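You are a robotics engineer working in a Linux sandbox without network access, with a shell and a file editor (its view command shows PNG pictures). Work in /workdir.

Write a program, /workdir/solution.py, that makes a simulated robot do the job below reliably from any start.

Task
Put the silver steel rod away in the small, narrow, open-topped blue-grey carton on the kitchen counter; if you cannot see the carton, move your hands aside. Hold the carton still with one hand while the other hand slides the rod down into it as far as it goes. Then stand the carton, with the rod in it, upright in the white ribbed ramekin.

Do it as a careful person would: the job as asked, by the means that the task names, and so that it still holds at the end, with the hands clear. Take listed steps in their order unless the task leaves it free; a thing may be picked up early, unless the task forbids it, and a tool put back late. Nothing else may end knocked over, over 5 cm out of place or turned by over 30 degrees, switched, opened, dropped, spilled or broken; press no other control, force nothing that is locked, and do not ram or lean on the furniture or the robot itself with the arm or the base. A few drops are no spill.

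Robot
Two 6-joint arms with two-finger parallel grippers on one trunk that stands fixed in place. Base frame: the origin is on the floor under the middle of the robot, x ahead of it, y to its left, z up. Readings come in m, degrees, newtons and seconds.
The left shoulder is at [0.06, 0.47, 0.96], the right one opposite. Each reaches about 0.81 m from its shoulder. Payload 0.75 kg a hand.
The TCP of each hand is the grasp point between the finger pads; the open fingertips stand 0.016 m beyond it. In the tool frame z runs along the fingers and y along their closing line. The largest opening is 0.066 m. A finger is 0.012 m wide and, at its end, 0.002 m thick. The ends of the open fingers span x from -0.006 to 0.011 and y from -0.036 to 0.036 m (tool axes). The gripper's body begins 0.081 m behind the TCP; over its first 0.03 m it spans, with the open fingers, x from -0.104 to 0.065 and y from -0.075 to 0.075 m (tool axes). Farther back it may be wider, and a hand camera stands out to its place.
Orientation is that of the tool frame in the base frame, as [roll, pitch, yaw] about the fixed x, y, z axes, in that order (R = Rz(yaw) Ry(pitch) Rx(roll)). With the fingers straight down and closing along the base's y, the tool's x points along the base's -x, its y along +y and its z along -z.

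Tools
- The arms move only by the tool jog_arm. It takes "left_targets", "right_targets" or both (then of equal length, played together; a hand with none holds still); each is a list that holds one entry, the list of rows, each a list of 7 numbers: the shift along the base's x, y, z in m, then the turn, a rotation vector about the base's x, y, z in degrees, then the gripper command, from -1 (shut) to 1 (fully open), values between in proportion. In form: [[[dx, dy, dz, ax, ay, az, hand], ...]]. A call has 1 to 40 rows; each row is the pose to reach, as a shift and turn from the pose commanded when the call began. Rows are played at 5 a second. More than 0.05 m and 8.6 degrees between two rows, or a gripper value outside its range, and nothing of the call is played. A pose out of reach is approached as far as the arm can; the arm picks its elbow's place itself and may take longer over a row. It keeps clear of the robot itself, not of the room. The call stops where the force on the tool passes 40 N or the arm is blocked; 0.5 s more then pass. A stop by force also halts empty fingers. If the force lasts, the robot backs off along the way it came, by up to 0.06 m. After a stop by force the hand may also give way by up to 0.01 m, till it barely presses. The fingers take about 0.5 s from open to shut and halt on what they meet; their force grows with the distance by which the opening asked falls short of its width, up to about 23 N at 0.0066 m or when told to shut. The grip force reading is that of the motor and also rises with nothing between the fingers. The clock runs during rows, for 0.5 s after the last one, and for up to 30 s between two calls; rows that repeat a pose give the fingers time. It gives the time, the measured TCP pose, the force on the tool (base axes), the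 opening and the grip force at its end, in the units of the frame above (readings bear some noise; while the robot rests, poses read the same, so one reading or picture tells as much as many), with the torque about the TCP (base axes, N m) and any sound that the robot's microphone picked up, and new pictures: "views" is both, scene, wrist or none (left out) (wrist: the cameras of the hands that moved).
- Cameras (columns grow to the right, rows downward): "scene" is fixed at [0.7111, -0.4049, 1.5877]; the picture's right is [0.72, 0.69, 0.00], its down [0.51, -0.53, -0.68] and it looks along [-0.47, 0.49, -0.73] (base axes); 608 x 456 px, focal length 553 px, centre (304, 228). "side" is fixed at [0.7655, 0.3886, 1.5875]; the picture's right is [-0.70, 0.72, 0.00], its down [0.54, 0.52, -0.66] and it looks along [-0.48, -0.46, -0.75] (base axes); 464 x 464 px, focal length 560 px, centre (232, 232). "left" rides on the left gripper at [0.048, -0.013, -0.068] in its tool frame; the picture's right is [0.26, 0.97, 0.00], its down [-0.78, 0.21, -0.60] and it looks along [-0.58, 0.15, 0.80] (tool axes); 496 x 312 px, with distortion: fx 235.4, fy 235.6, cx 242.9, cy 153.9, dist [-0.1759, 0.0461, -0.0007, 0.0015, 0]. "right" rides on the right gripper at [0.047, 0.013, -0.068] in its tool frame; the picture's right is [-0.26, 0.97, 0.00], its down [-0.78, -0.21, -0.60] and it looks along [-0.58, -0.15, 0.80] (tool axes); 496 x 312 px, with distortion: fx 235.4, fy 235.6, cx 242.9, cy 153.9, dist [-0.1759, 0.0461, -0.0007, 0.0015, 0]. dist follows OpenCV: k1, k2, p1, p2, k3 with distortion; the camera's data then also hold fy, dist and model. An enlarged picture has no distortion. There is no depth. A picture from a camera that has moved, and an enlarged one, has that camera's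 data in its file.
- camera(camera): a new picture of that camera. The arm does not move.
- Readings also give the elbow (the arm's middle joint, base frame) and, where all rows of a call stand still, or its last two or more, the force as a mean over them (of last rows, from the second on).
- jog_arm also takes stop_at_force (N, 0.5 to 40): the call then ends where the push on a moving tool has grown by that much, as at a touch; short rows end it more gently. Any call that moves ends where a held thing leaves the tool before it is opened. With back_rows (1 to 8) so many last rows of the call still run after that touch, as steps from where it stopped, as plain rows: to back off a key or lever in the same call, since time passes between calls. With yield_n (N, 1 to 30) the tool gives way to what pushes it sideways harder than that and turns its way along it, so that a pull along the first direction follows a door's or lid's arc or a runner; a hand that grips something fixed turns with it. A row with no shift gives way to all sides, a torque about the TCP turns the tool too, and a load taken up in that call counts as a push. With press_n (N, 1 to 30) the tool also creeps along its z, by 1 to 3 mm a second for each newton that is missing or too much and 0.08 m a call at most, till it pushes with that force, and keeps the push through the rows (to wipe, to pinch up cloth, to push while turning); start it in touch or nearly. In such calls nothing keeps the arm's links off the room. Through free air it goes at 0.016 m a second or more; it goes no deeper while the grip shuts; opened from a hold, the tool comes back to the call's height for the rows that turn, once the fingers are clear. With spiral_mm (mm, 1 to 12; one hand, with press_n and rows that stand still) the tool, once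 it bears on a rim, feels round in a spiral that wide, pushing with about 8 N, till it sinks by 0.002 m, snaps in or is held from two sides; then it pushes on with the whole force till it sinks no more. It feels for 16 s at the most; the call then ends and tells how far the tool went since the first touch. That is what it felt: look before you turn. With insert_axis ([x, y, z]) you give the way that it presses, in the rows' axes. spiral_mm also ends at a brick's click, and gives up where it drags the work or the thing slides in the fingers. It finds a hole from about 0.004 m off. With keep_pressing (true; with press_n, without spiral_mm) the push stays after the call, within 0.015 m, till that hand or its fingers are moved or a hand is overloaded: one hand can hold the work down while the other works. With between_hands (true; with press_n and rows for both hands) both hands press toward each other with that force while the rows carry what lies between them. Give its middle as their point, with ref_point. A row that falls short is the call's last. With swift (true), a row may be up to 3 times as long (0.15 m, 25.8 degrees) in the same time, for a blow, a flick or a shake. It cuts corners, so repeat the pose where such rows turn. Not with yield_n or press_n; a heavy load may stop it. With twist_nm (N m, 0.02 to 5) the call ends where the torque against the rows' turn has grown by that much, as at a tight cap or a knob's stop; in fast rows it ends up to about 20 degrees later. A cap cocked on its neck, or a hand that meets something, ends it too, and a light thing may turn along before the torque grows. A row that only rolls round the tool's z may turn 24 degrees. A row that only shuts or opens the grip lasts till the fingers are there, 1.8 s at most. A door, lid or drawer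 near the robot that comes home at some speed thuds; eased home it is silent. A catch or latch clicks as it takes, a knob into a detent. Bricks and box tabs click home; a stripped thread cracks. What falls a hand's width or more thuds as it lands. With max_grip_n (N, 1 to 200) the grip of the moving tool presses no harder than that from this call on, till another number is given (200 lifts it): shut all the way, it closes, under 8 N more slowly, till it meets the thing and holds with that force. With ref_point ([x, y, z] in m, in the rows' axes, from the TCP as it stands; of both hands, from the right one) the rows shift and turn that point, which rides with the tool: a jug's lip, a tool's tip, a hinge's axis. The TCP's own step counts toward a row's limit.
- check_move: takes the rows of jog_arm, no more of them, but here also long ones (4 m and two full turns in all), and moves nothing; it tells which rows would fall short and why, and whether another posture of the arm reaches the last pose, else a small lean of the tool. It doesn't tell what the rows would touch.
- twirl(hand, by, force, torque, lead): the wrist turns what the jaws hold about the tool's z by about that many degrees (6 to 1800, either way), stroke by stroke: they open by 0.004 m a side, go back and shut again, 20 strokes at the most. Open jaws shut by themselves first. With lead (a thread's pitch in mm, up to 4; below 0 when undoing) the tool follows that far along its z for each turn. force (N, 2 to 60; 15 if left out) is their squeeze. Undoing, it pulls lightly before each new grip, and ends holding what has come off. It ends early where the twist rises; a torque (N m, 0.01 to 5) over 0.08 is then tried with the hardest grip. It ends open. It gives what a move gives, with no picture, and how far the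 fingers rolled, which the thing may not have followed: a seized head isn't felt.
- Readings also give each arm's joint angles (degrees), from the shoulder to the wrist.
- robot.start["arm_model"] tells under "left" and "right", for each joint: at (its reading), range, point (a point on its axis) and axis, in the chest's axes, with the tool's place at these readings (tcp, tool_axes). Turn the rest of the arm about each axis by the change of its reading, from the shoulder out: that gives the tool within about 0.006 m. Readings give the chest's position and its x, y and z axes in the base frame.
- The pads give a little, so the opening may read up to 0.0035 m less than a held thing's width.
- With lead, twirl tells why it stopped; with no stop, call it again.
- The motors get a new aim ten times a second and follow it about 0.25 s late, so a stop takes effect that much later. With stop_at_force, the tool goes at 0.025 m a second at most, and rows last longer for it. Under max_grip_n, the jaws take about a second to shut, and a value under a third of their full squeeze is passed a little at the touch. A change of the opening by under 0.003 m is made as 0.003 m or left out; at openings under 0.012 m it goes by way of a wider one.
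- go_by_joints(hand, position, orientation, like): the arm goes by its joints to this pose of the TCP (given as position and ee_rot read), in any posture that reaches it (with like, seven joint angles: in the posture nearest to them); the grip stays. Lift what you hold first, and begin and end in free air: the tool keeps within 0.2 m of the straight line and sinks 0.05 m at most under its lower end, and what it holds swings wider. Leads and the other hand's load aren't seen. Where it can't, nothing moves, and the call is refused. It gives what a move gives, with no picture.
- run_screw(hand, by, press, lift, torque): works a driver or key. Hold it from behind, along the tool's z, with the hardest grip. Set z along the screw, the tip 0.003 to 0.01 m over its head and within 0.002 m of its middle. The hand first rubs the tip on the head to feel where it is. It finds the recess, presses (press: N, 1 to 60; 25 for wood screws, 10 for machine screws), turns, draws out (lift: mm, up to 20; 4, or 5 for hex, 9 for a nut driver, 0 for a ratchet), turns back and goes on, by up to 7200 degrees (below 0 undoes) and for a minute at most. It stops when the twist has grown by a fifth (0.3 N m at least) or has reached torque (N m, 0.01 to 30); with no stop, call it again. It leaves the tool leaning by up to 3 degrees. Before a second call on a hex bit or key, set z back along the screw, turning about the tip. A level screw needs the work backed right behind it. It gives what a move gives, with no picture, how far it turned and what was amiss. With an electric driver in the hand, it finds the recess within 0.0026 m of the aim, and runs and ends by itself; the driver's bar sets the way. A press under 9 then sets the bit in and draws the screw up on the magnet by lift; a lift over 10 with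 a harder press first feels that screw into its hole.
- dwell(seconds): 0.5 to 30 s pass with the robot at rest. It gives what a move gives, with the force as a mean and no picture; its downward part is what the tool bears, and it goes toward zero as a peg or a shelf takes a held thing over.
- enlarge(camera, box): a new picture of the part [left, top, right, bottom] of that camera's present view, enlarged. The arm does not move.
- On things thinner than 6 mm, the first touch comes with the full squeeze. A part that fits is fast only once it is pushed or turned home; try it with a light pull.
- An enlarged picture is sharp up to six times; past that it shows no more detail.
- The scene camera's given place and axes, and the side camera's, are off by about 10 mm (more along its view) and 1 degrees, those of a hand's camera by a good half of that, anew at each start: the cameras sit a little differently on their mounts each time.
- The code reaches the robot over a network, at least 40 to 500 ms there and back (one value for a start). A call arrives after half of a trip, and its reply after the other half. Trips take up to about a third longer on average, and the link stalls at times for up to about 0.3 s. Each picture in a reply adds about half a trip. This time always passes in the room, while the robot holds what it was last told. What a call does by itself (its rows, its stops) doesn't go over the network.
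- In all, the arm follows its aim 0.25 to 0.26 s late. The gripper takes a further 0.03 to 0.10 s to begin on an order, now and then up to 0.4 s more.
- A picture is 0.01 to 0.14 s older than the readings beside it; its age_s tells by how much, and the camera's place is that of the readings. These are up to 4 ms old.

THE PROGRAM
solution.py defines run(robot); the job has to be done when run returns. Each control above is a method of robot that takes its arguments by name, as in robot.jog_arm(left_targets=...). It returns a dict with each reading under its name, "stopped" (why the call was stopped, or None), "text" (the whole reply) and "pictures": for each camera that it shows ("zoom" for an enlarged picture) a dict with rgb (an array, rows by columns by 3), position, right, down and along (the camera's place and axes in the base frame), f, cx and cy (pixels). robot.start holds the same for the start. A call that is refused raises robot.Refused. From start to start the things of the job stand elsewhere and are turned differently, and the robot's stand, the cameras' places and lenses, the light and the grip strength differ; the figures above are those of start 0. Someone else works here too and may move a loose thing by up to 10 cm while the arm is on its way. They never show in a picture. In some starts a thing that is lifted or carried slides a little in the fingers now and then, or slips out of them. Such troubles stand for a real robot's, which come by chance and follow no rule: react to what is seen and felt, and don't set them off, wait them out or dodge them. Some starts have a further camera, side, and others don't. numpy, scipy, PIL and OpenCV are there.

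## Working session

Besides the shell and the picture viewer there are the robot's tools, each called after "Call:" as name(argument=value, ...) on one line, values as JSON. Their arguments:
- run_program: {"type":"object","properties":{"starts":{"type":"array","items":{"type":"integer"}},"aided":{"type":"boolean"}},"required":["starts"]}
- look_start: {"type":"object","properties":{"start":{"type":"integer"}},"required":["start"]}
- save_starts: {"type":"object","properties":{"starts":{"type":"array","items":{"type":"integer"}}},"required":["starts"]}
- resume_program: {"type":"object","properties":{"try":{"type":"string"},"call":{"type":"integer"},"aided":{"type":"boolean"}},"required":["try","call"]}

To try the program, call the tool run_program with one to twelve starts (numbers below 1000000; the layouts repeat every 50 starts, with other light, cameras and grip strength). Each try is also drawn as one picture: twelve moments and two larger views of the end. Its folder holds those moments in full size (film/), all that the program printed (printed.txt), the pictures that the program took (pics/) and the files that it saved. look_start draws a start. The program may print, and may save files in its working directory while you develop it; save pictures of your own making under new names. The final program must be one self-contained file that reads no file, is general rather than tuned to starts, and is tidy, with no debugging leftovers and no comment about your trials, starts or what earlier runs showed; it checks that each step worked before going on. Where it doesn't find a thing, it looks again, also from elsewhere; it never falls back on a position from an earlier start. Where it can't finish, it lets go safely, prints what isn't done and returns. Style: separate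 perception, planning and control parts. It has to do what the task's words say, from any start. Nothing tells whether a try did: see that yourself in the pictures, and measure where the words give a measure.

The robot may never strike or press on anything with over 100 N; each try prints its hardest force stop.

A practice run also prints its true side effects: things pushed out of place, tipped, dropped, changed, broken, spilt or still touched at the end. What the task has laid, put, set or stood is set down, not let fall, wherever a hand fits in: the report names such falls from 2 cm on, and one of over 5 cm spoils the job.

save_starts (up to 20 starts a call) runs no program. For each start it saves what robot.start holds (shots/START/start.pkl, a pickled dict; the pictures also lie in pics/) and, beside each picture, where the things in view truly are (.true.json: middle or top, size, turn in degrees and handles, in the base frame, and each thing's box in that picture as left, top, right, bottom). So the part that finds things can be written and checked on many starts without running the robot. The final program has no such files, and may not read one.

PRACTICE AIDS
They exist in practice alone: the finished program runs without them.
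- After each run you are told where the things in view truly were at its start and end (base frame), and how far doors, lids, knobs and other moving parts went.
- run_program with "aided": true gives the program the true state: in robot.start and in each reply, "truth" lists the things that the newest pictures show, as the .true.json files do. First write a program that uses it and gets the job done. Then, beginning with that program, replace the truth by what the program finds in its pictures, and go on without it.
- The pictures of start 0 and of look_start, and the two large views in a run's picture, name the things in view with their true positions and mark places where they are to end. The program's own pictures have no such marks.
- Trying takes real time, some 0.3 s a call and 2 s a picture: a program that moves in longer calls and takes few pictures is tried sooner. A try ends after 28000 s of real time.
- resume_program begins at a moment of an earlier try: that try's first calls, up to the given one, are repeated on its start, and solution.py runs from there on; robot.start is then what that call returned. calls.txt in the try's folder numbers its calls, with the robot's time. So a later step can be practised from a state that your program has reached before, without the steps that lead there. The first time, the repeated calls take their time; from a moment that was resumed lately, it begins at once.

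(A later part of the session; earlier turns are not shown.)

View /workdir/start0/pics/000_scene.png

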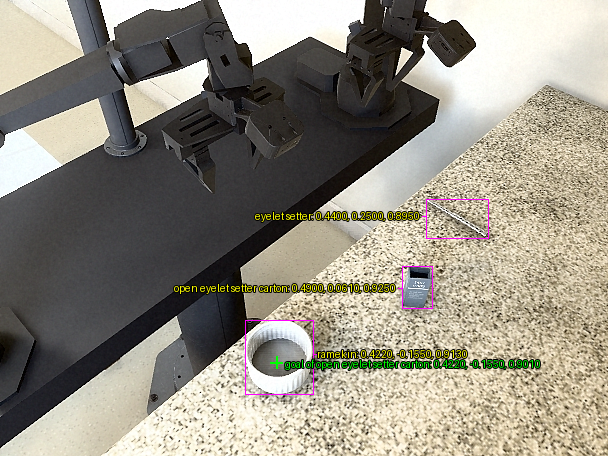

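```bash
cd /workdir && cat dev/t23.py dev/vs.py dev/showdbg.py sheet.py tab.py; cat runs/006_start24/dbg.txt | cut -c1-260 | grep -v "'name'" | head -80; ls runs/006_start24 runs/006_start24/film; python tab.py 2>/dev/null | head -50
```

```text
import sys,json; sys.path.insert(0,'dev')
from lib import *
S=load_src('p1_geometry.py','p2a_calib.py','p2b_things.py','p3_planning.py')
def world(s):
    T={}
    for f in glob.glob(f'shots/{s}/pics/*.true.json'):
        for t in json.load(open(f))['things']: T.setdefault(t['name'],t)
    P=true_poses(S,T); rod=T['eyelet setter']['centre']; P[S.ROD]=S.lying_rod(rod,np.pi)
    b=[rod[0]+.31,rod[1]-.6]
    return S.World(rod[0]-.08,S.balls([*b,.92,.04],[*b,1.04,.04],4),P)
if __name__=='__main__':
  for s in range(40):
    w=world(s); t=time.time(); c,p=S.plan_packing(w); t1=time.time()-t
    G=S.grasps(w,S.CARTON)
    d=lambda g:'%s h%.0f p%.0f c%.1f'%(g.hand[0],S.heading_of(np.cross((w.poses[g.thing]@g.offset)[:3,1],S.UP)),np.degrees(np.arcsin(-g.offset[2,2])),g.cost)
    print(s,w.poses[S.CARTON][:2,3],w.poses[S.RAMEKIN][:2,3],'pack %.1f'%c,d(p[0]) if p else '','| %d'%len(G),d(G[0]) if G else None,'t %.1f %.1f'%(t1,time.time()-t-t1))
  for q in S.SURVEY: b=S.arm_body('right',q,.066); print((b[:,2]-b[:,3]).min(),S.forward('right',q)[:3,3])
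import sys,pickle,cv2,numpy as np
sys.path.insert(0,'/workdir')
from sheet import sheet
L=pickle.load(open(sys.argv[1]+'/log.pkl','rb'))['views']
idx=eval(sys.argv[2]); cols=int(sys.argv[3]) if len(sys.argv)>3 else 4
ims=[cv2.resize(L[i]['rgb'],None,fx=312/L[i]['rgb'].shape[0],fy=312/L[i]['rgb'].shape[0],interpolation=cv2.INTER_AREA) for i in idx if i<len(L)]
cv2.imwrite('/workdir/view/a.png',sheet(ims,cols,labels=['%d %s'%(i,L[i]['name']) for i in idx if i<len(L)])[:,:,::-1]); print(len(L))
import sys,re,ast
for l in open(sys.argv[1]):
    m=re.search(r"\[\{'name.*\}\]",l)
    if m:
        t=ast.literal_eval(m.group(0))
        l=l.replace(m.group(0),' | '.join('%s %s y%s t%s'%({'eyelet setter':'rod','open eyelet setter carton':'carton'}.get(x['name'],x['name']),x['centre'],x.get('yaw'),x.get('tilt')) for x in t if 'centre' in x and x['name']!='tea towel'))
    print(re.sub(r' +',' ',l).rstrip()[:int(sys.argv[2]) if len(sys.argv)>2 else 150])
import pickle,sys,cv2,numpy as np
def sheet(ims,cols,w=None,labels=None):
    H=max(i.shape[0] for i in ims);W=max(i.shape[1] for i in ims)
    rows=(len(ims)+cols-1)//cols
    o=np.zeros((H*rows,W*cols,3),np.uint8)
    for k,i in enumerate(ims):
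        i=np.ascontiguousarray(i).copy()
        if labels: cv2.putText(i,str(labels[k]),(5,20),0,0.7,(255,0,0),2)
        o[k//cols*H:k//cols*H+i.shape[0],k%cols*W:k%cols*W+i.shape[1]]=i
    return o
if __name__=='__main__':
    cam=sys.argv[1];a,b=int(sys.argv[2]),int(sys.argv[3])
    ims=[pickle.load(open(f'shots/{s}/start.pkl','rb'))['pictures'][cam]['rgb'] for s in range(a,b)]
    cv2.imwrite(f'view/sheet_{cam}_{a}.png',sheet(ims,3,labels=list(range(a,b)))[:,:,::-1])
import pickle,json,glob,os,sys
for s in sorted(int(x) for x in os.listdir('shots')):
    d=pickle.load(open(f'shots/{s}/start.pkl','rb'))
    th={}
    for f in glob.glob(f'shots/{s}/pics/*.true.json'):
        for t in json.load(open(f))['things']:
            th.setdefault(t['name'],t)
    print(s,list(d['pictures']),d['left_position'],d['right_position'],d['chest position'], d['chest axes'][0], d['pictures']['scene']['position'])
    for n,t in th.items():
        print('    ',n,{k:v for k,v in t.items() if k not in('name','box')})
   3.4   #1 left at [0.2723 0.452  1.1451] miss [-1.3  0.7  5.6] [-1.  -0.  -0.1] F [9.2, -2.3, 7.0] w 0.066 q [  -4. -104.   87.   -1.  107.    1.]
   8.1   #2 right at [ 0.2333 -0.594   1.1435] miss [-2.3 -1.   4. ] [ 0.5 -0.5  0.1] F [8.4, -4.8, 7.4] w 0.066 q [ -36. -104.   87.    1.  107.   -1.]
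  11.2   #4 left at [0.3418 0.2192 1.069 ] miss [ 4.4 -1.  -8.7] [1.  0.2 0.4] F [-9.4, 10.9, -7.0] w 0.066 q [-42. -75.  72.   1.  93. -42.]
  16.6   #6 left at [0.486  0.0664 1.086 ] miss [-1.1  0.2 -4.1] [2.2 0.5 0.4] F [-15.9, 7.6, -4.3] w 0.066 q [ -29.  -51.   49.  -50.   69. -132.]
  21.5   #8 left at [0.3911 0.0529 1.0876] miss [ 2.  -0.2  0.4] [ 0.4  1.3 -1.2] F [16.8, -9.9, 4.2] w 0.066 q [-36. -65.  73. -58.  61. -36.]
  26.8   #10 left at [0.3479 0.1512 1.1041] miss [-2.7  0.3  6.8] [ 0.8  2.2 -1.5] F [0.7, 1.7, -7.3] w 0.066 q [-61. -65.  57.  29.  99.   5.]
  32.6   #12 left at [0.4456 0.0498 1.0706] miss [ 0.4 -2.9 -6.1] [0.5 2.1 0.3] F [-9.5, 17.1, -5.5] w 0.066 q [-62. -48.  45.  46.  78. 127.]
  36.5   #14 left at [0.4976 0.1492 1.0805] miss [ 1.8  2.6 -1.7] [0.8 1.1 1.3] F [12.1, -7.4, -0.9] w 0.066 q [-27. -51.  41. -26.  85. 148.]
  47.5   #17 left at [0.2714 0.4547 1.1501] miss [-2.2  3.4 10.6] [ 0.7 -1.1  0.2] F [9.2, -1.6, 7.6] w 0.066 q [  -5. -104.   86.    1.  107.    0.]
  51.3   #18 right at [ 0.3428 -0.2213  1.0707] miss [ 5.4 -1.1 -7. ] [-0.8  0.1 -0.2] F [-10.0, -10.2, -7.4] w 0.066 q [ 42. -75.  72.  -1.  94.  42.]
  56.8   #20 right at [ 0.4879 -0.0678  1.0851] miss [ 0.8 -1.6 -5. ] [-2.   0.8 -0.4] F [-17.0, -10.1, -5.2] w 0.066 q [ 29. -50.  49.  50.  69. 132.]
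  61.7   #22 right at [ 0.3893 -0.05    1.0883] miss [0.2 3.1 1.1] [-0.2  0.7  1. ] F [15.4, 9.9, 3.4] w 0.066 q [ 36. -65.  73.  58.  60.  36.]
  66.9   #24 right at [ 0.3479 -0.1521  1.1062] miss [-2.7 -1.2  8.9] [-1.   2.   0.7] F [-3.0, -4.1, -8.6] w 0.066 q [ 61. -65.  57. -29.  99.  -5.]
  72.6   #26 right at [ 0.4461 -0.0493  1.0681] miss [ 0.9  3.4 -8.6] [-1.1  1.9 -0.1] F [-10.2, -19.1, -5.5] w 0.066 q [  62.  -48.   45.  -46.   78. -127.]
  76.5   #28 right at [ 0.4983 -0.1511  1.0845] miss [ 2.5 -4.5  2.3] [-0.2  1.2 -1.1] F [23.0, 11.8, 9.4] w 0.066 q [  26.  -51.   40.   27.   86. -149.]
  88.5   #31 right at [ 0.2313 -0.5938  1.1481] miss [-4.3 -0.8  8.6] [-1.2 -0.6  0.8] F [8.6, -5.8, 6.8] w 0.066 q [ -35. -105.   87.   -1.  107.   -1.]
  88.5 [-0.0185  0.0001  0.0035 -0.0196  0.0145  0.0022 -0.0075  0.0016 -0.0054 -0.0057 -0.0359 -0.0391  0.0043 -0.0004 -0.0108 -0.0069 -0.003  -0.0032 -0.0059  0.0023 -0.005  -0.0117  0.0193  0.0284
  0.0021 -0.004   0.002  -0.0081 -0.0002  0.0002]
  99.6   #35 right at [ 0.5071 -0.0198  1.0309] miss [  2.4   1.4 -14.4] [-0.6  1.6 -0.2] F [-14.2, -10.3, -0.9] w 0.066 q [ 34. -49.  62.  67.  44. -81.]
 101.6   #36 right at [ 0.5016 -0.0217  0.9641] miss [-3.1 -0.5 -1.2] [0.1 0.  0.5] F [2.3, 1.1, 4.7] w 0.066 q [  34.  -45.   70.   81.   40. -100.]
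 102.8   #37 right at [ 0.5066 -0.022   0.9633] miss [ 1.9 -0.8 -2. ] [-0.5  0.2 -0.5] F [-12.7, -10.1, 1.4] w 0.066 q [ 34. -45.  69.  79.  40. -99.]
 103.8   #38 right at [ 0.5036 -0.0205  0.9654] miss [-1.1  0.7  0. ] [0.2 0.3 0.5] F [10.2, 6.5, -4.5] w 0.066 q [ 34. -45.  69.  80.  41. -99.]
 108.1   #40 right at [0.5169 0.0302 0.9394] miss [ 0.9 -1.8 -0.6] [ 0.1 -0.6 -0.3] F [-14.5, -13.0, 2.3] w 0.066 q [ 38. -35.  57.  78.  36. -95.]
 109.4   #41 right at [0.5143 0.0322 0.9405] miss [-1.7  0.2  0.5] [-0.   0.4  0.2] F [-16.3, -12.2, 1.9] w 0.066 q [ 38. -35.  57.  77.  37. -93.]
 110.4   #42 right at [0.5178 0.0335 0.9407] miss [1.8 1.5 0.7] [ 0.1 -0.5  0. ] F [-13.0, -11.1, 3.2] w 0.066 q [ 38. -35.  56.  77.  37. -93.]
 111.5   #43 right at [0.5156 0.0321 0.9354] miss [-0.4  0.1 -4.6] [-0.   0.2 -0. ] F [16.7, 12.8, -5.3] w 0.066 q [ 38. -35.  57.  77.  37. -94.]
 112.7   #44 right at [0.5164 0.0311 0.9368] miss [ 0.4 -0.9 -3.2] [-0.5  0.7 -0. ] F [-1.7, 0.6, -8.3] w 0.066 q [ 38. -35.  56.  76.  37. -92.]
 114.0   #45 right at [0.5172 0.0304 0.9396] miss [ 1.2 -1.6 -0.4] [-0.1 -0.3 -0.3] F [8.6, 6.6, -6.9] w 0.066 q [ 38. -35.  57.  77.  37. -94.]
 117.7 carton width 0.0208 [0.5167 0.0316 0.9416]
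 122.8   #51 left at [0.4254 0.1993 0.9772] miss [ 3.4 -0.7 -9.8] [0.2 0.5 0.4] F [-13.1, 9.0, -3.4] w 0.04 q [-36. -59.  67.  -0.  82. -37.]
 124.5   #52 left at [0.4215 0.2008 0.936 ] miss [-0.5  0.8 -1. ] [ 0.5 -0.  -0.4] F [2.9, -1.6, 6.0] w 0.04 q [-37. -58.  74.   0.  74. -37.]
 126.8   #54 left at [0.4223 0.1986 0.916 ] miss [ 0.3 -1.4  1. ] [0.1 0.1 0.3] F [2.3, -2.6, 5.5] w 0.04 q [-37. -56.  75.  -0.  71. -37.]
 128.2   #55 left at [0.421  0.2009 0.9069] miss [-1.   0.9 -0.1] [-0.   0.1 -0.2] F [2.9, -3.3, 6.1] w 0.04 q [-37. -56.  77.  -0.  69. -36.]
 129.3   #56 left at [0.4227 0.2007 0.9078] miss [0.7 0.7 0.8] [ 0.  -0.2  0.2] F [-12.0, 10.0, -2.4] w 0.04 q [-37. -56.  77.   0.  69. -37.]
 130.3   #57 left at [0.4217 0.1981 0.9069] miss [-0.3 -1.9 -0.1] [-0.   0.4 -0.1] F [-12.2, 8.9, -1.7] w 0.04 q [-37. -56.  76.  -0.  70. -37.]
 131.4   #58 left at [0.4225 0.2    0.9062] miss [ 0.5 -0.  -0.8] [ 0.  -0.3 -0. ] F [15.0, -11.1, -0.1] w 0.04 q [-37. -56.  77.   0.  69. -37.]
 133.1 rod width 0.0099 [0.4231 0.2011 0.9065] 31.1
 135.1   #62 left at [0.4211 0.1997 0.9443] miss [-0.9 -0.3 -2.7] [ 0.3  0.6 -0. ] F [-1.2, 1.7, -9.5] w 0.0099 q [-37. -58.  72.  -0.  76. -37.]
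 146.0   #65 left at [0.5304 0.1003 1.0798] miss [ 2.  -2.2 -2.2] [-0.3  0.5  0.2] F [-21.1, 6.6, -1.4] w 0.0099 q [-19. -38.  51. -92.  81. 103.]
 148.3   #68 left at [0.518  0.0412 1.0712] miss [-0.  -2.1 -0.8] [-0.2  0.2  0.3] F [-21.0, 11.4, -1.1] w 0.0099 q [-25. -35.  48. -94.  75. 103.]
 149.7   #69 left at [0.5178 0.0454 1.0616] miss [-0.2  2.  -0.4] [-0.   0.  -0.1] F [3.1, -2.6, 4.3] w 0.0099 q [-25. -35.  49. -94.  76. 104.]
 150.8   #70 left at [0.519  0.0422 1.0617] miss [ 1.  -1.1 -0.3] [-0.   0.3 -0.2] F [-20.9, 10.9, 0.1] w 0.0099 q [-25. -34.  47. -94.  76. 104.]
 151.8   #71 left at [0.5191 0.0427 1.0562] miss [ 1.1 -0.6 -5.8] [ 0.4 -0.3  0.1] F [15.0, -7.7, -3.1] w 0.0099 q [-25. -34.  48. -93.  75. 105.]
 153.1   #72 left at [0.5167 0.0433 1.0613] miss [-1.3  0.  -0.7] [ 0.1  0.4 -0.3] F [21.2, -10.4, -4.2] w 0.0099 q [-25. -35.  48. -94.  76. 104.]
 154.2   #73 left at [0.5199 0.0443 1.0646] miss [1.9 1.  2.6] [-0.4 -0.6  0.3] F [-8.2, 5.3, -6.1] w 0.0099 q [-25. -35.  48. -94.  75. 105.]
 155.2   #74 left at [0.5167 0.0442 1.0612] miss [-1.3  0.8 -0.8] [ 0.4  0.6 -0.3] F [11.2, -5.6, 0.2] w 0.0099 q [-25. -35.  48. -93.  76. 104.]
 157.9   #78 left at [0.5162 0.043  1.0464] miss [-1.8 -0.4  4.4] [-0.3 -0.7 -0.1] F [1.7, -0.8, 4.3] w 0.0099 q [-25. -34.  50. -94.  76. 108.]
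 160.6   #80 left at [0.5167 0.0443 1.0175] miss [-1.3  0.9  0.5] [ 0.  -0.4 -0.1] F [2.5, -2.7, 3.7] w 0.0099 q [-25. -32.  52. -95.  76. 111.]
 163.1   #82 left at [0.5184 0.0445 0.9939] miss [ 0.4  1.1 -0.1] [-0.2  0.2  0.1] F [4.6, -2.8, 3.9] w 0.0099 q [-25. -29.  52. -96.  76. 113.]
 165.0   #84 left at [0.5175 0.0443 0.9906] miss [-0.5  0.9  8.6] [-0.9 -0.2  0.2] F [4.0, -1.0, 7.3] w 0.0099 q [-25. -29.  53. -97.  76. 115.]
 169.2   #89 left at [0.5291 0.102  0.9986] miss [ 2.3 -0.4 -3.1] [0.2 0.6 0.1] F [21.4, -9.2, -5.8] w 0.04 q [-19. -32.  57. -94.  82. 114.]
 178.5   #91 left at [0.2713 0.4518 1.1496] miss [-2.3  0.4 10.1] [ 0.4 -0.7 -0.9] F [10.1, -2.1, 7.8] w 0.04 q [  -5. -104.   86.    0.  107.    1.]
 180.8   #94 right at [0.5166 0.0326 0.9931] miss [ -0.1   1.  -13.4] [-0.6  1.2  0.3] F [-1.0, 0.8, -9.7] w 0.0208 q [ 38. -38.  52.  66.  40. -80.]
 187.1   #96 right at [ 0.3894 -0.2319  1.0271] miss [ 0.4  0.1 22.1] [ 1.1 -1.1  0.2] F [12.7, 4.5, -3.4] w 0.0208 q [  12.  -84.  115.   81.   55. -114.]
 189.1   #97 right at [ 0.3903 -0.2327  1.002 ] miss [ 1.3 -0.7 -3. ] [-0.1  0.4 -0.6] F [1.1, 0.1, 3.6] w 0.0208 q [  13.  -81.  117.   83.   54. -117.]
 190.3   #98 right at [ 0.3875 -0.2312  1.0084] miss [-1.5  0.8  3.4] [0.2 0.2 0.5] F [-1.7, 0.3, -8.5] w 0.0208 q [  13.  -82.  117.   82.   55. -116.]
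 191.3   #99 right at [ 0.391  -0.2326  1.0017] miss [ 2.  -0.6 -3.3] [-0.2 -0.2 -0.2] F [2.0, -0.8, 4.9] w 0.0208 q [  12.  -81.  117.   83.   54. -118.]
 192.8   #100 right at [ 0.3861 -0.2315  1.0073] miss [-2.9  0.5  2.3] [0.3 0.2 0.1] F [8.7, 1.9, -5.6] w 0.0208 q [  13.  -82.  117.   83.   54. -116.]
 193.9   #101 right at [ 0.3916 -0.2337  1.0043] miss [ 2.6 -1.7 -0.7] [-0.1 -0.3 -0.1] F [-11.9, -1.8, -1.4] w 0.0208 q [  12.  -81.  117.   83.   54. -117.]
 197.4   #104 right at [ 0.3874 -0.2306  0.9619] miss [-1.6  1.4 -1.1] [-0.2  0.  -0.2] F [2.6, -1.1, 6.0] w 0.0208 q [  13.  -76.  121.   90.   53. -128.]
 198.8   #106 right at [ 0.3875 -0.232   0.9565] miss [-1.5  0.   1.5] [0.3 0.3 0.1] F [2.3, 1.8, 5.6] w 0.0208 q [  13.  -75.  121.   90.   54. -129.]
 200.3   #108 right at [ 0.3899 -0.2332  0.9494] miss [ 0.9 -1.2  0.4] [ 0.2 -0.3 -0.2] F [2.2, 0.8, 7.9] w 0.0208 q [  12.  -74.  121.   92.   54. -132.]
 201.8   #110 right at [ 0.3907 -0.2324  0.949 ] miss [ 1.7 -0.4  4. ] [ 0.5 -0.3 -0.4] F [-6.3, -4.1, 10.5] w 0.0208 q [  12.  -74.  121.   93.   54. -132.]
 207.7   #115 right at [ 0.3753 -0.2842  0.993 ] miss [ 0.4  0.3 -3.3] [-0.5  0.2  0.8] F [1.3, 2.1, -8.9] w 0.0549 q [   2.  -83.  121.   78.   62. -121.]
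 210.1   #117 right at [ 0.3741 -0.2847  1.0727] miss [-1.2 -0.5 -0.3] [-0.4  0.1 -0.2] F [0.5, 1.7, -9.7] w 0.0549 q [   2.  -92.  113.   70.   67. -102.]
 215.4   #118 right at [ 0.2346 -0.5915  1.1441] miss [-1.   1.5  4.6] [-0.4  0.1  0.5] F [1.7, -0.9, -8.3] w 0.0549 q [ -34. -104.   87.   -0.  107.   -0.]
 215.4 cpu 5.557295627
runs/006_start24:
calls.txt
dbg.txt
film
film.png
log.pkl
pics
printed.txt
solution.py

runs/006_start24/film:
00_0s.png
01_17s.png
02_27s.png
03_47s.png
04_67s.png
05_83s.png
06_100s.png
07_114s.png
08_141s.png
09_167s.png
10_189s.png
11_216s.png
0 ['scene', 'right', 'left', 'side'] [0.3021, 0.1846, 1.1117] [0.2765, -0.0898, 1.1105] [0.0001, 0.0001, 0.9601] [1.0, -0.0002, 0.0] [ 0.7111 -0.4049  1.5877]
     eyelet setter {'centre': [0.44, 0.25, 0.895], 'size': [0.011, 0.011, 0.12], 'yaw': -90.0, 'tilt': 90, 'foot_top_z': [0.89, 0.901]}
     open eyelet setter carton {'centre': [0.49, 0.061, 0.925], 'size': [0.032, 0.022, 0.07], 'yaw': -141.0, 'tilt': 0, 'foot_top_z': [0.89, 0.96]}
     eyelet setters carton {'top': [0.49, 0.061, 0.894], 'size': [0.026, 0.016], 'yaw': -141.0}
     ramekin {'centre': [0.422, -0.155, 0.913], 'size': [0.09, 0.088, 0.046], 'yaw': 138.0, 'tilt': 0, 'foot_top_z': [0.89, 0.936]}
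1 ['scene', 'right', 'left', 'side'] [0.314, 0.1652, 1.1112] [0.2818, -0.0695, 1.11] [-0.0001, 0.0003, 0.9602] [1.0, 0.0, 0.0] [0.7968 0.5033 1.5561]
     eyelet setter {'centre': [0.44, 0.2, 0.895], 'size': [0.011, 0.011, 0.12], 'yaw': -90.0, 'tilt': 90, 'foot_top_z': [0.89, 0.901]}
     open eyelet setter carton {'centre': [0.602, 0.039, 0.925], 'size': [0.032, 0.022, 0.07], 'yaw': 93.0, 'tilt': 0, 'foot_top_z': [0.89, 0.96]}
     eyelet setters carton {'top': [0.602, 0.039, 0.894], 'size': [0.026, 0.016], 'yaw': 93.0}
     ramekin {'centre': [0.626, -0.144, 0.913], 'size': [0.09, 0.088, 0.046], 'yaw': -113.0, 'tilt': 0, 'foot_top_z': [0.89, 0.936]}
2 ['scene', 'right', 'left', 'side'] [0.3051, 0.1808, 1.1115] [0.2778, -0.0835, 1.1108] [0.0001, 0.0, 0.9601] [1.0, -0.0002, 0.0] [0.694  0.4009 1.6194]
     eyelet setter {'centre': [0.34, 0.2, 0.895], 'size': [0.011, 0.011, 0.12], 'yaw': -90.0, 'tilt': 90, 'foot_top_z': [0.89, 0.901]}
     open eyelet setter carton {'centre': [0.574, 0.147, 0.925], 'size': [0.032, 0.022, 0.07], 'yaw': 125.0, 'tilt': 0, 'foot_top_z': [0.89, 0.96]}
     eyelet setters carton {'top': [0.574, 0.147, 0.894], 'size': [0.026, 0.016], 'yaw': 125.0}
     ramekin {'centre': [0.402, -0.231, 0.913], 'size': [0.09, 0.088, 0.046], 'yaw': 13.0, 'tilt': 0, 'foot_top_z': [0.89, 0.936]}
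3 ['scene', 'right', 'left', 'side'] [0.386, 0.3348, 1.1118] [0.2851, -0.0552, 1.1104] [-0.0002, -0.0, 0.9599] [1.0, 0.0, 0.0] [ 0.5295 -0.4156  1.7361]
     eyelet setter {'centre': [0.39, 0.2, 0.895], 'size': [0.011, 0.011, 0.12], 'yaw': -90.0, 'tilt': 90, 'foot_top_z': [0.89, 0.901]}
     open eyelet setter carton {'centre': [0.508, 0.239, 0.925], 'size': [0.032, 0.022, 0.07], 'yaw': -48.0, 'tilt': 0, 'foot_top_z': [0.89, 0.96]}
     eyelet setters carton {'top': [0.508, 0.239, 0.894], 'size': [0.026, 0.016], 'yaw': -48.0}
     ramekin {'centre': [0.525, -0.182, 0.913], 'size': [0.09, 0.088, 0.046], 'yaw': 42.0, 'tilt': 0, 'foot_top_z': [0.89, 0.936]}
4 ['scene', 'right', 'left', 'side'] [0.3008, 0.1877, 1.1118] [0.2813, -0.0716, 1.1102] [0.0, 0.0001, 0.96] [1.0, 0.0, 0.0] [ 0.7747 -0.3168  1.6817]
     eyelet setter {'centre': [0.39, 0.25, 0.895], 'size': [0.011, 0.011, 0.12], 'yaw': -90.0, 'tilt': 90, 'foot_top_z': [0.89, 0.901]}
     open eyelet setter carton {'centre': [0.455, 0.079, 0.925], 'size': [0.032, 0.022, 0.07], 'yaw': 51.0, 'tilt': 0, 'foot_top_z': [0.89, 0.96]}
     eyelet setters carton {'top': [0.455, 0.079, 0.894], 'size': [0.026, 0.016], 'yaw': 51.0}
     ramekin {'centre': [0.504, -0.238, 0.913], 'size': [0.09, 0.088, 0.046], 'yaw': 94.0, 'tilt': 0, 'foot_top_z': [0.89, 0.936]}
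5 ['scene', 'right', 'left', 'side'] [0.3292, 0.2591, 1.1121] [0.3007, -0.4699, 1.1581] [-0.0001, -0.0, 0.9601] [1.0, 0.0, 0.0] [ 0.467  -0.7308  1.6573]
     eyelet setter {'centre': [0.39, 0.25, 0.895], 'size': [0.011, 0.011, 0.12], 'yaw': -90.0, 'tilt': 90, 'foot_top_z': [0.89, 0.901]}
     open eyelet setter carton {'centre': [0.49, 0.258, 0.925], 'size': [0.032, 0.022, 0.07], 'yaw': -25.0, 'tilt': 0, 'foot_top_z': [0.89, 0.96]}
     eyelet setters carton {'top': [0.49, 0.258, 0.894], 'size': [0.026, 0.016], 'yaw': -25.0}
     ramekin {'centre': [0.452, -0.161, 0.913], 'size': [0.09, 0.088, 0.046], 'yaw': -126.0, 'tilt': 0, 'foot_top_z': [0.89, 0.936]}
     tea towel {'centre': [0.568, -0.7, 0.893], 'corners': [[0.685, -0.862, 0.891], [0.686, -0.534, 0.891], [0.458, -0.536, 0.892], [0.454, -0.867, 0.891]], 'top_z': 0.906, 'own_corners': [[0.454, -0.867, 0.891], [0.459, -0.865, 0.893], [0.458, -0.858, 0.894], [0.458, -0.854, 0.896]], 'lies_open': 0.27}
6 ['scene', 'right', 'left', 'side'] [0.2865, 0.2089, 1.1119] [0.2847, -0.0574, 1.1104] [0.0001, -0.0, 0.9601] [1.0, 0.0, 0.0] [0.5153 0.5282 1.6181]
     eyelet setter {'centre': [0.39, 0.25, 0.895], 'size': [0.011, 0.011, 0.12], 'yaw': -90.0, 'tilt': 90, 'foot_top_z': [0.89, 0.901]}
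     open eyelet setter carton {'centre': [0.624, 0.135, 0.925], 'size': [0.032, 0.022, 0.07], 'yaw': 93.0, 'tilt': 0, 'foot_top_z': [0.89, 0.96]}
     eyelet setters carton {'top': [0.624, 0.135, 0.894], 'size': [0.026, 0.016], 'yaw': 93.0}
     ramekin {'centre': [0.495, -0.17, 0.913], 'size': [0.09, 0.088, 0.046], 'yaw': -144.0, 'tilt': 0, 'foot_top_z': [0.89, 0.936]}
7 ['scene', 'right', 'left', 'side'] [0.3032, 0.1841, 1.1119] [0.2834, -0.0622, 1.1106] [-0.0001, -0.0001, 0.9599] [1.0, 0.0, 0.0] [ 0.6383 -0.4998  1.5625]
     eyelet setter {'centre': [0.39, 0.25, 0.895], 'size': [0.011, 0.011, 0.12], 'yaw': -90.0, 'tilt': 90, 'foot_top_z': [0.89, 0.901]}
     open eyelet setter carton {'centre': [0.575, 0.121, 0.925], 'size': [0.032, 0.022, 0.07], 'yaw': -73.0, 'tilt': 0, 'foot_top_z': [0.89, 0.96]}
     eyelet setters carton {'top': [0.575, 0.121, 0.894], 'size': [0.026, 0.016], 'yaw': -73.0}
     ramekin {'centre': [0.562, -0.094, 0.913], 'size': [0.09, 0.088, 0.046], 'yaw': -58.0, 'tilt': 0, 'foot_top_z': [0.89, 0.936]}
8 ['scene', 'right', 'left', 'side'] [0.2839, 0.2124, 1.1332] [0.3002, -0.4699, 1.1586] [0.0001, 0.0001, 0.96] [1.0, 0.0, 0.0] [ 0.6235 -0.7917  1.5152]
     eyelet setter {'centre': [0.34, 0.2, 0.895], 'size': [0.011, 0.011, 0.12], 'yaw': -90.0, 'tilt': 90, 'foot_top_z': [0.89, 0.901]}
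     open eyelet setter carton {'centre': [0.496, 0.213, 0.925], 'size': [0.032, 0.022, 0.07], 'yaw': 136.0, 'tilt': 0, 'foot_top_z': [0.89, 0.96]}
     eyelet setters carton {'top': [0.496, 0.213, 0.894], 'size': [0.026, 0.016], 'yaw': 136.0}
     ramekin {'centre': [0.34, -0.21, 0.913], 'size': [0.09, 0.088, 0.046], 'yaw': 2.0, 'tilt': 0, 'foot_top_z': [0.89, 0.936]}
     glue bottle {'centre': [0.65, -0.4, 0.977], 'size': [0.066, 0.042, 0.175], 'yaw': -90.0, 'tilt': 0, 'foot_top_z': [0.89, 1.065]}
     tea towel {'centre': [0.518, -0.75, 0.893], 'corners': [[0.635, -0.912, 0.891], [0.636, -0.584, 0.891], [0.408, -0.586, 0.892], [0.404, -0.917, 0.891]], 'top_z': 0.906, 'own_corners': [[0.404, -0.917, 0.891], [0.409, -0.915, 0.893], [0.408, -0.908, 0.894], [0.408, -0.904, 0.896]], 'lies_open': 0.27}
9 ['scene', 'right', 'left', 'side'] [0.2874, 0.2077, 1.1331] [0.2847, -0.0555, 1.1096] [0.0001, 0.0, 0.9601] [1.0, -0.0002, 0.0] [ 0.7582 -0.3746  1.5289]
     eyelet setter {'centre': [0.39, 0.25, 0.895], 'size': [0.011, 0.011, 0.12], 'yaw': -90.0, 'tilt': 90, 'foot_top_z': [0.89, 0.901]}
```

```bash
cd /workdir && python dev/vs.py runs/006_start24 "list(range(16,40))" 4
```

```text
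47
```

View /workdir/view/a.png

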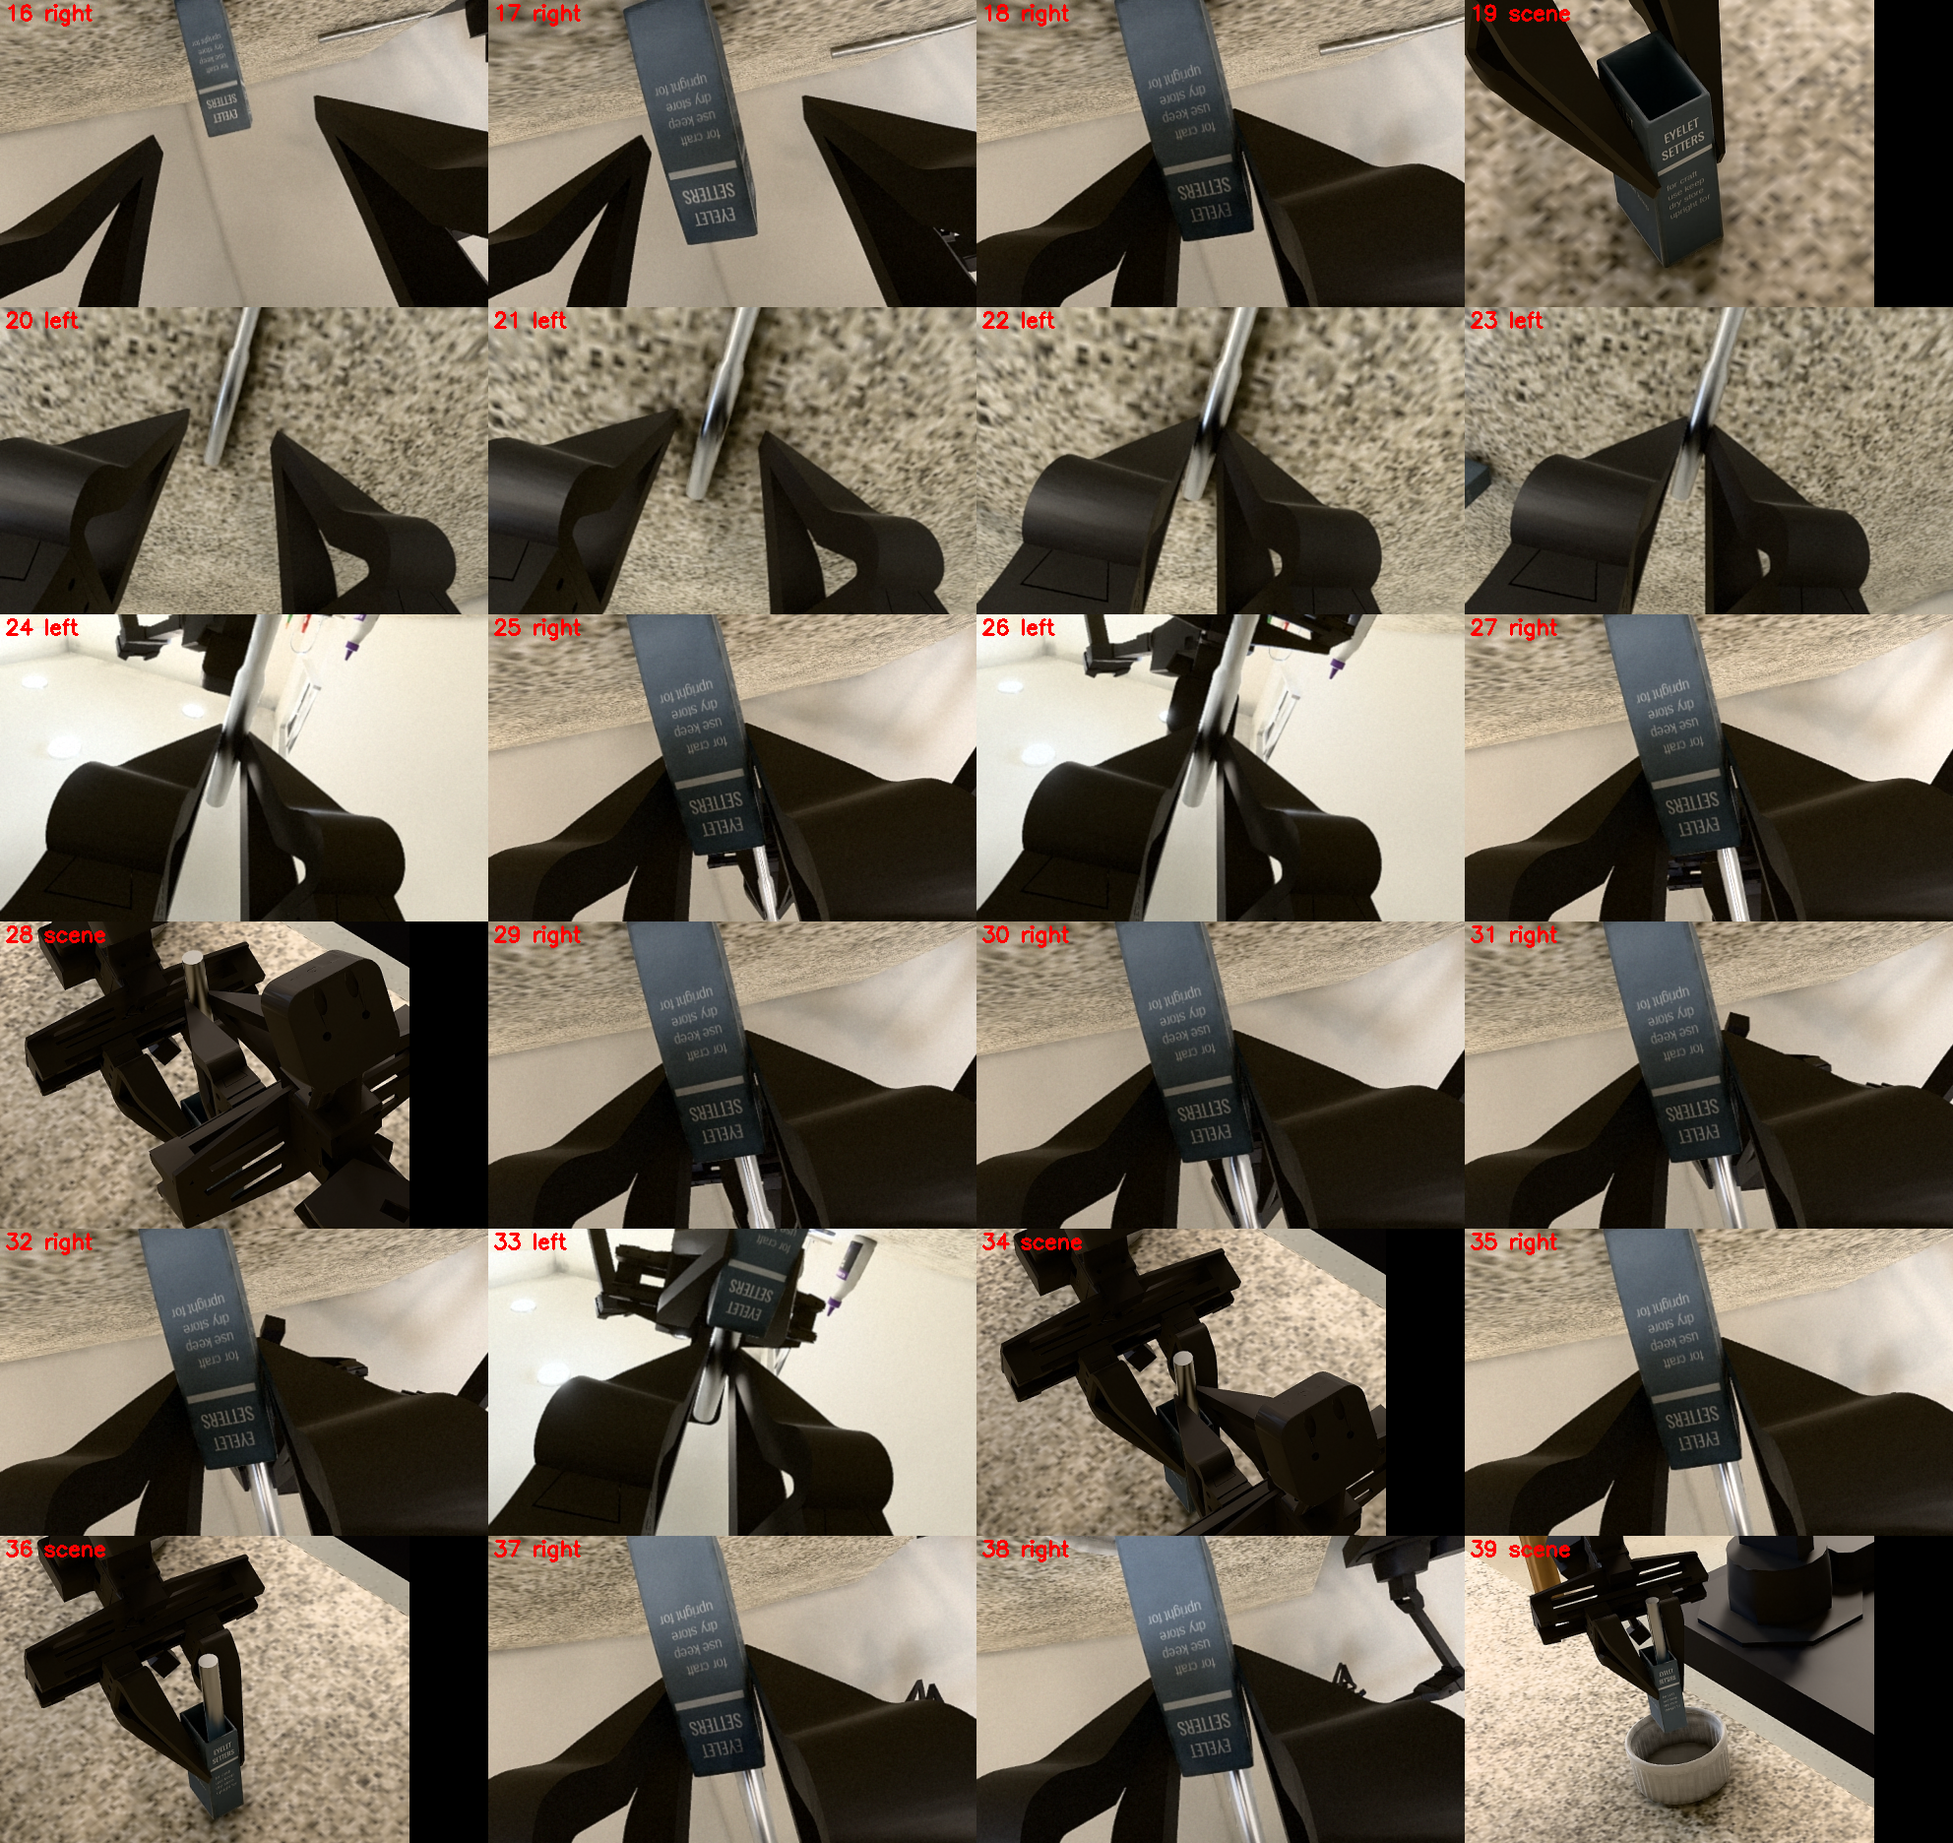

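```bash
cd /workdir && python dev/t23.py
```

```text
0 [0.49  0.061] [ 0.422 -0.155] pack 2.6 r h39 p20 c0.9 | 47 r h39 p45 c0.0 t 0.6 0.1
1 [0.602 0.039] [ 0.626 -0.144] pack 5.2 r h21 p20 c2.9 | 21 l h3 p25 c0.2 t 0.2 0.0
2 [0.574 0.147] [ 0.402 -0.231] pack inf  | 31 l h-55 p60 c0.0 t 0.0 0.1
3 [0.508 0.239] [ 0.525 -0.182] pack inf  | 71 l h-48 p60 c0.0 t 0.0 0.1
4 [0.455 0.079] [ 0.504 -0.238] pack 3.7 r h33 p25 c2.4 | 64 r h51 p45 c0.0 t 0.8 0.1
5 [0.49  0.258] [ 0.452 -0.161] pack inf  | 77 l h-25 p60 c0.0 t 0.0 0.1
6 [0.624 0.135] [ 0.495 -0.17 ] pack inf  | 29 l h-87 p25 c0.1 t 0.0 0.1
7 [0.575 0.121] [ 0.562 -0.094] pack 8.1 r h35 p20 c3.8 | 37 l h-73 p25 c0.0 t 0.1 0.1
8 [0.496 0.213] [ 0.34 -0.21] pack inf  | 74 l h-44 p60 c0.0 t 0.0 0.1
9 [0.557 0.118] [ 0.536 -0.056] pack 7.4 r h62 p25 c3.3 | 28 l h-46 p60 c0.0 t 0.2 0.1
10 [0.602 0.044] [ 0.363 -0.177] pack 2.6 r h22 p20 c0.4 | 20 r h22 p25 c0.2 t 0.3 0.0
11 [0.332 0.063] [ 0.563 -0.141] pack 1.7 r h78 p20 c0.5 | 105 l h-102 p25 c0.0 t 0.6 0.2
12 [0.654 0.046] [ 0.565 -0.272] pack inf  | 9 l h-33 p35 c0.4 t 0.0 0.0
13 [ 0.589 -0.016] [ 0.571 -0.18 ] pack inf  | 18 l h-26 p35 c0.1 t 0.0 0.0
14 [0.682 0.15 ] [ 0.463 -0.193] pack inf  | 15 l h-54 p35 c0.0 t 0.0 0.0
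15 [ 0.41  -0.013] [ 0.477 -0.251] pack 1.5 r h130 p25 c0.3 | 67 r h40 p60 c0.0 t 0.7 0.1
16 [0.494 0.232] [ 0.337 -0.149] pack inf  | 73 l h-104 p25 c0.0 t 0.0 0.1
17 [0.389 0.104] [ 0.426 -0.281] pack 3.3 r h87 p25 c2.3 | 99 l h69 p90 c0.0 t 0.8 0.2
18 [0.475 0.087] [ 0.328 -0.01 ] pack 0.9 r h79 p25 c0.0 | 66 l h-101 p25 c0.0 t 0.6 0.1
19 [0.407 0.074] [ 0.584 -0.224] pack 1.4 r h21 p25 c0.0 | 99 l h21 p25 c0.0 t 0.7 0.2
20 [ 0.469 -0.035] [ 0.512 -0.124] pack 1.5 r h27 p20 c0.3 | 47 r h27 p60 c0.0 t 0.3 0.1
21 [0.413 0.145] [ 0.527 -0.262] pack inf  | 89 l h-147 p90 c0.0 t 0.0 0.2
22 [0.493 0.166] [ 0.414 -0.148] pack 7.3 r h77 p20 c3.3 | 67 l h5 p25 c0.0 t 0.2 0.1
23 [0.532 0.009] [ 0.494 -0.162] pack 2.4 r h101 p25 c0.6 | 46 r h11 p25 c0.0 t 0.2 0.1
24 [0.516 0.032] [ 0.389 -0.232] pack 1.0 r h78 p25 c0.0 | 51 l h-102 p25 c0.0 t 0.8 0.1
25 [0.461 0.164] [ 0.533 -0.148] pack inf  | 78 l h-4 p25 c0.0 t 0.0 0.1
26 [0.461 0.026] [ 0.306 -0.157] pack 1.3 r h89 p25 c0.2 | 77 l h-1 p25 c0.0 t 0.8 0.1
27 [0.356 0.15 ] [ 0.55  -0.232] pack 3.8 r h18 p25 c0.1 | 100 l h18 p25 c0.0 t 0.6 0.2
28 [0.375 0.045] [ 0.344 -0.26 ] pack 3.8 r h79 p25 c2.6 | 95 l h-29 p60 c0.0 t 0.9 0.2
29 [0.627 0.066] [ 0.367 -0.261] pack inf  | 17 l h11 p25 c0.3 t 0.0 0.0
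30 [0.444 0.066] [ 0.479 -0.142] pack 2.6 r h66 p25 c1.0 | 67 l h-24 p60 c0.0 t 0.6 0.1
31 [0.317 0.011] [ 0.552 -0.146] pack 1.1 r h125 p25 c0.0 | 128 l h-55 p60 c0.0 t 0.7 0.2
32 [0.641 0.15 ] [ 0.431 -0.07 ] pack inf  | 17 l h-25 p45 c0.2 t 0.0 0.0
33 [0.536 0.22 ] [ 0.487 -0.203] pack inf  | 68 l h-11 p60 c0.0 t 0.0 0.1
34 [0.606 0.061] [ 0.522 -0.146] pack 2.3 r h66 p20 c0.8 | 16 l h-24 p45 c0.0 t 0.3 0.0
35 [0.582 0.108] [ 0.37  -0.273] pack 7.5 r h54 p25 c3.4 | 22 l h-18 p60 c0.0 t 0.1 0.0
36 [0.481 0.053] [ 0.513 -0.226] pack 0.9 r h86 p25 c0.0 | 70 l h-94 p25 c0.0 t 0.5 0.1
37 [0.582 0.077] [ 0.546 -0.156] pack 4.2 r h64 p25 c2.8 | 29 l h-8 p25 c0.0 t 0.4 0.1
38 [0.463 0.066] [ 0.651 -0.194] pack 1.5 r h101 p25 c0.2 | 74 l h11 p25 c0.0 t 0.5 0.1
39 [0.616 0.056] [ 0.527 -0.167] pack 5.1 r h55 p25 c3.0 | 15 l h-53 p45 c0.0 t 0.4 0.0
1.0627404047910651 [ 0.337 -0.22   1.078]
1.05756862227929 [ 0.487 -0.066  1.09 ]
1.050411950980719 [ 0.389 -0.053  1.087]
1.0658707486127366 [ 0.351 -0.151  1.097]
1.0563950377675317 [ 0.445 -0.053  1.077]
1.0501572776589094 [ 0.496 -0.147  1.082]
```

```bash
cd /workdir && df -h . | tail -1; du -sh runs shots; cat runs/011_start15/printed.txt; sed -n 1,12p runs/011_start15/calls.txt | cut -c1-200; cat runs/011_start15/dbg.txt | cut -c1-150 | tail -40
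```

```text
/dev/vda        252G  2.3G   79G   3% /
630M	runs
148M	shots
1 4.2 s jog_arm
2 9.2 s jog_arm
3 9.4 s camera
4 12.8 s jog_arm
5 13.0 s camera
6 18.9 s jog_arm
7 19.0 s camera
8 24.3 s jog_arm
9 24.4 s camera
10 30.1 s jog_arm
11 30.2 s camera
12 36.3 s jog_arm
   4.2   #1 left at [0.2723 0.4543 1.1467] miss [-1.3  3.   7.2] [-1.  -0.2 -0. ] F [-0.2, 1.4, 1.7] w 0.0661 q [  -3. -104.   87.   -1.  107.    1.]
   9.2   #2 right at [ 0.2342 -0.5945  1.1455] miss [-1.4 -1.5  6. ] [ 0.7 -0.9  0.1] F [2.1, -1.7, 6.7] w 0.0661 q [ -37. -104.   87.    1.  107.   -
  12.8   #4 left at [0.3385 0.2192 1.0704] miss [ 1.1 -1.  -7.3] [ 0.9  0.7 -0.1] F [-2.2, 2.4, -5.4] w 0.0661 q [-42. -75.  72.   0.  94. -42.]
  18.9   #6 left at [0.4883 0.0662 1.0836] miss [ 1.2  0.  -6.5] [2.4 1.2 0.4] F [-6.7, 2.7, -5.2] w 0.0661 q [ -29.  -50.   48.  -49.   69. -133.]
  24.3   #8 left at [0.3891 0.0528 1.09  ] miss [-0.  -0.3  2.8] [ 0.2  0.5 -1.5] F [5.4, -2.7, 2.1] w 0.0661 q [-36. -65.  73. -58.  60. -35.]
  30.1   #10 left at [0.3482 0.1502 1.1048] miss [-2.4 -0.7  7.5] [ 0.2  2.  -0.7] F [4.2, -6.2, 6.6] w 0.0661 q [-61. -65.  57.  29.  99.   4.]
  36.3   #12 left at [0.4457 0.0505 1.0647] miss [  0.5  -2.2 -12. ] [0.9 2.1 0.2] F [4.9, -10.7, 3.2] w 0.0661 q [-62. -48.  47.  46.  77. 126.]
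  40.7   #14 left at [0.4981 0.1497 1.0857] miss [2.3 3.1 3.5] [0.4 0.8 1.6] F [7.6, -4.0, 4.3] w 0.0661 q [-27. -52.  40. -27.  85. 148.]
  53.5   #17 left at [0.3366 0.2197 1.0821] miss [-0.8 -0.6  4.3] [ 2.2 -0.1 -0.2] F [-0.8, -0.9, -0.8] w 0.0661 q [-43. -75.  70.   2.  96. -43.]
  57.5   #18 left at [0.4193 0.151  1.0276] miss [-0.7  1.  -2.4] [-0.2  1.4 -0.6] F [2.1, -2.5, 2.1] w 0.0661 q [-42. -77.  90.   1.  41.  26.]
  61.9   #21 left at [0.3383 0.2184 1.077 ] miss [ 0.9 -1.8 -0.7] [ 1.5  0.2 -0.2] F [2.0, -2.6, -1.9] w 0.0661 q [-43. -75.  71.   1.  95. -42.]
  65.4   #22 left at [0.4192 0.152  1.0303] miss [-0.8  2.   0.3] [ 0.4 -0.4  0.5] F [1.4, 0.2, -0.8] w 0.0661 q [-40. -76.  88.  -4.  44. -59.]
  69.2   #25 left at [0.3383 0.2189 1.0763] miss [ 0.9 -1.4 -1.4] [-0.   0.7  0. ] F [-2.8, 2.0, -6.3] w 0.0661 q [-42. -75.  71.  -1.  94. -42.]
  69.2 cpu 2.8323267889999997
```

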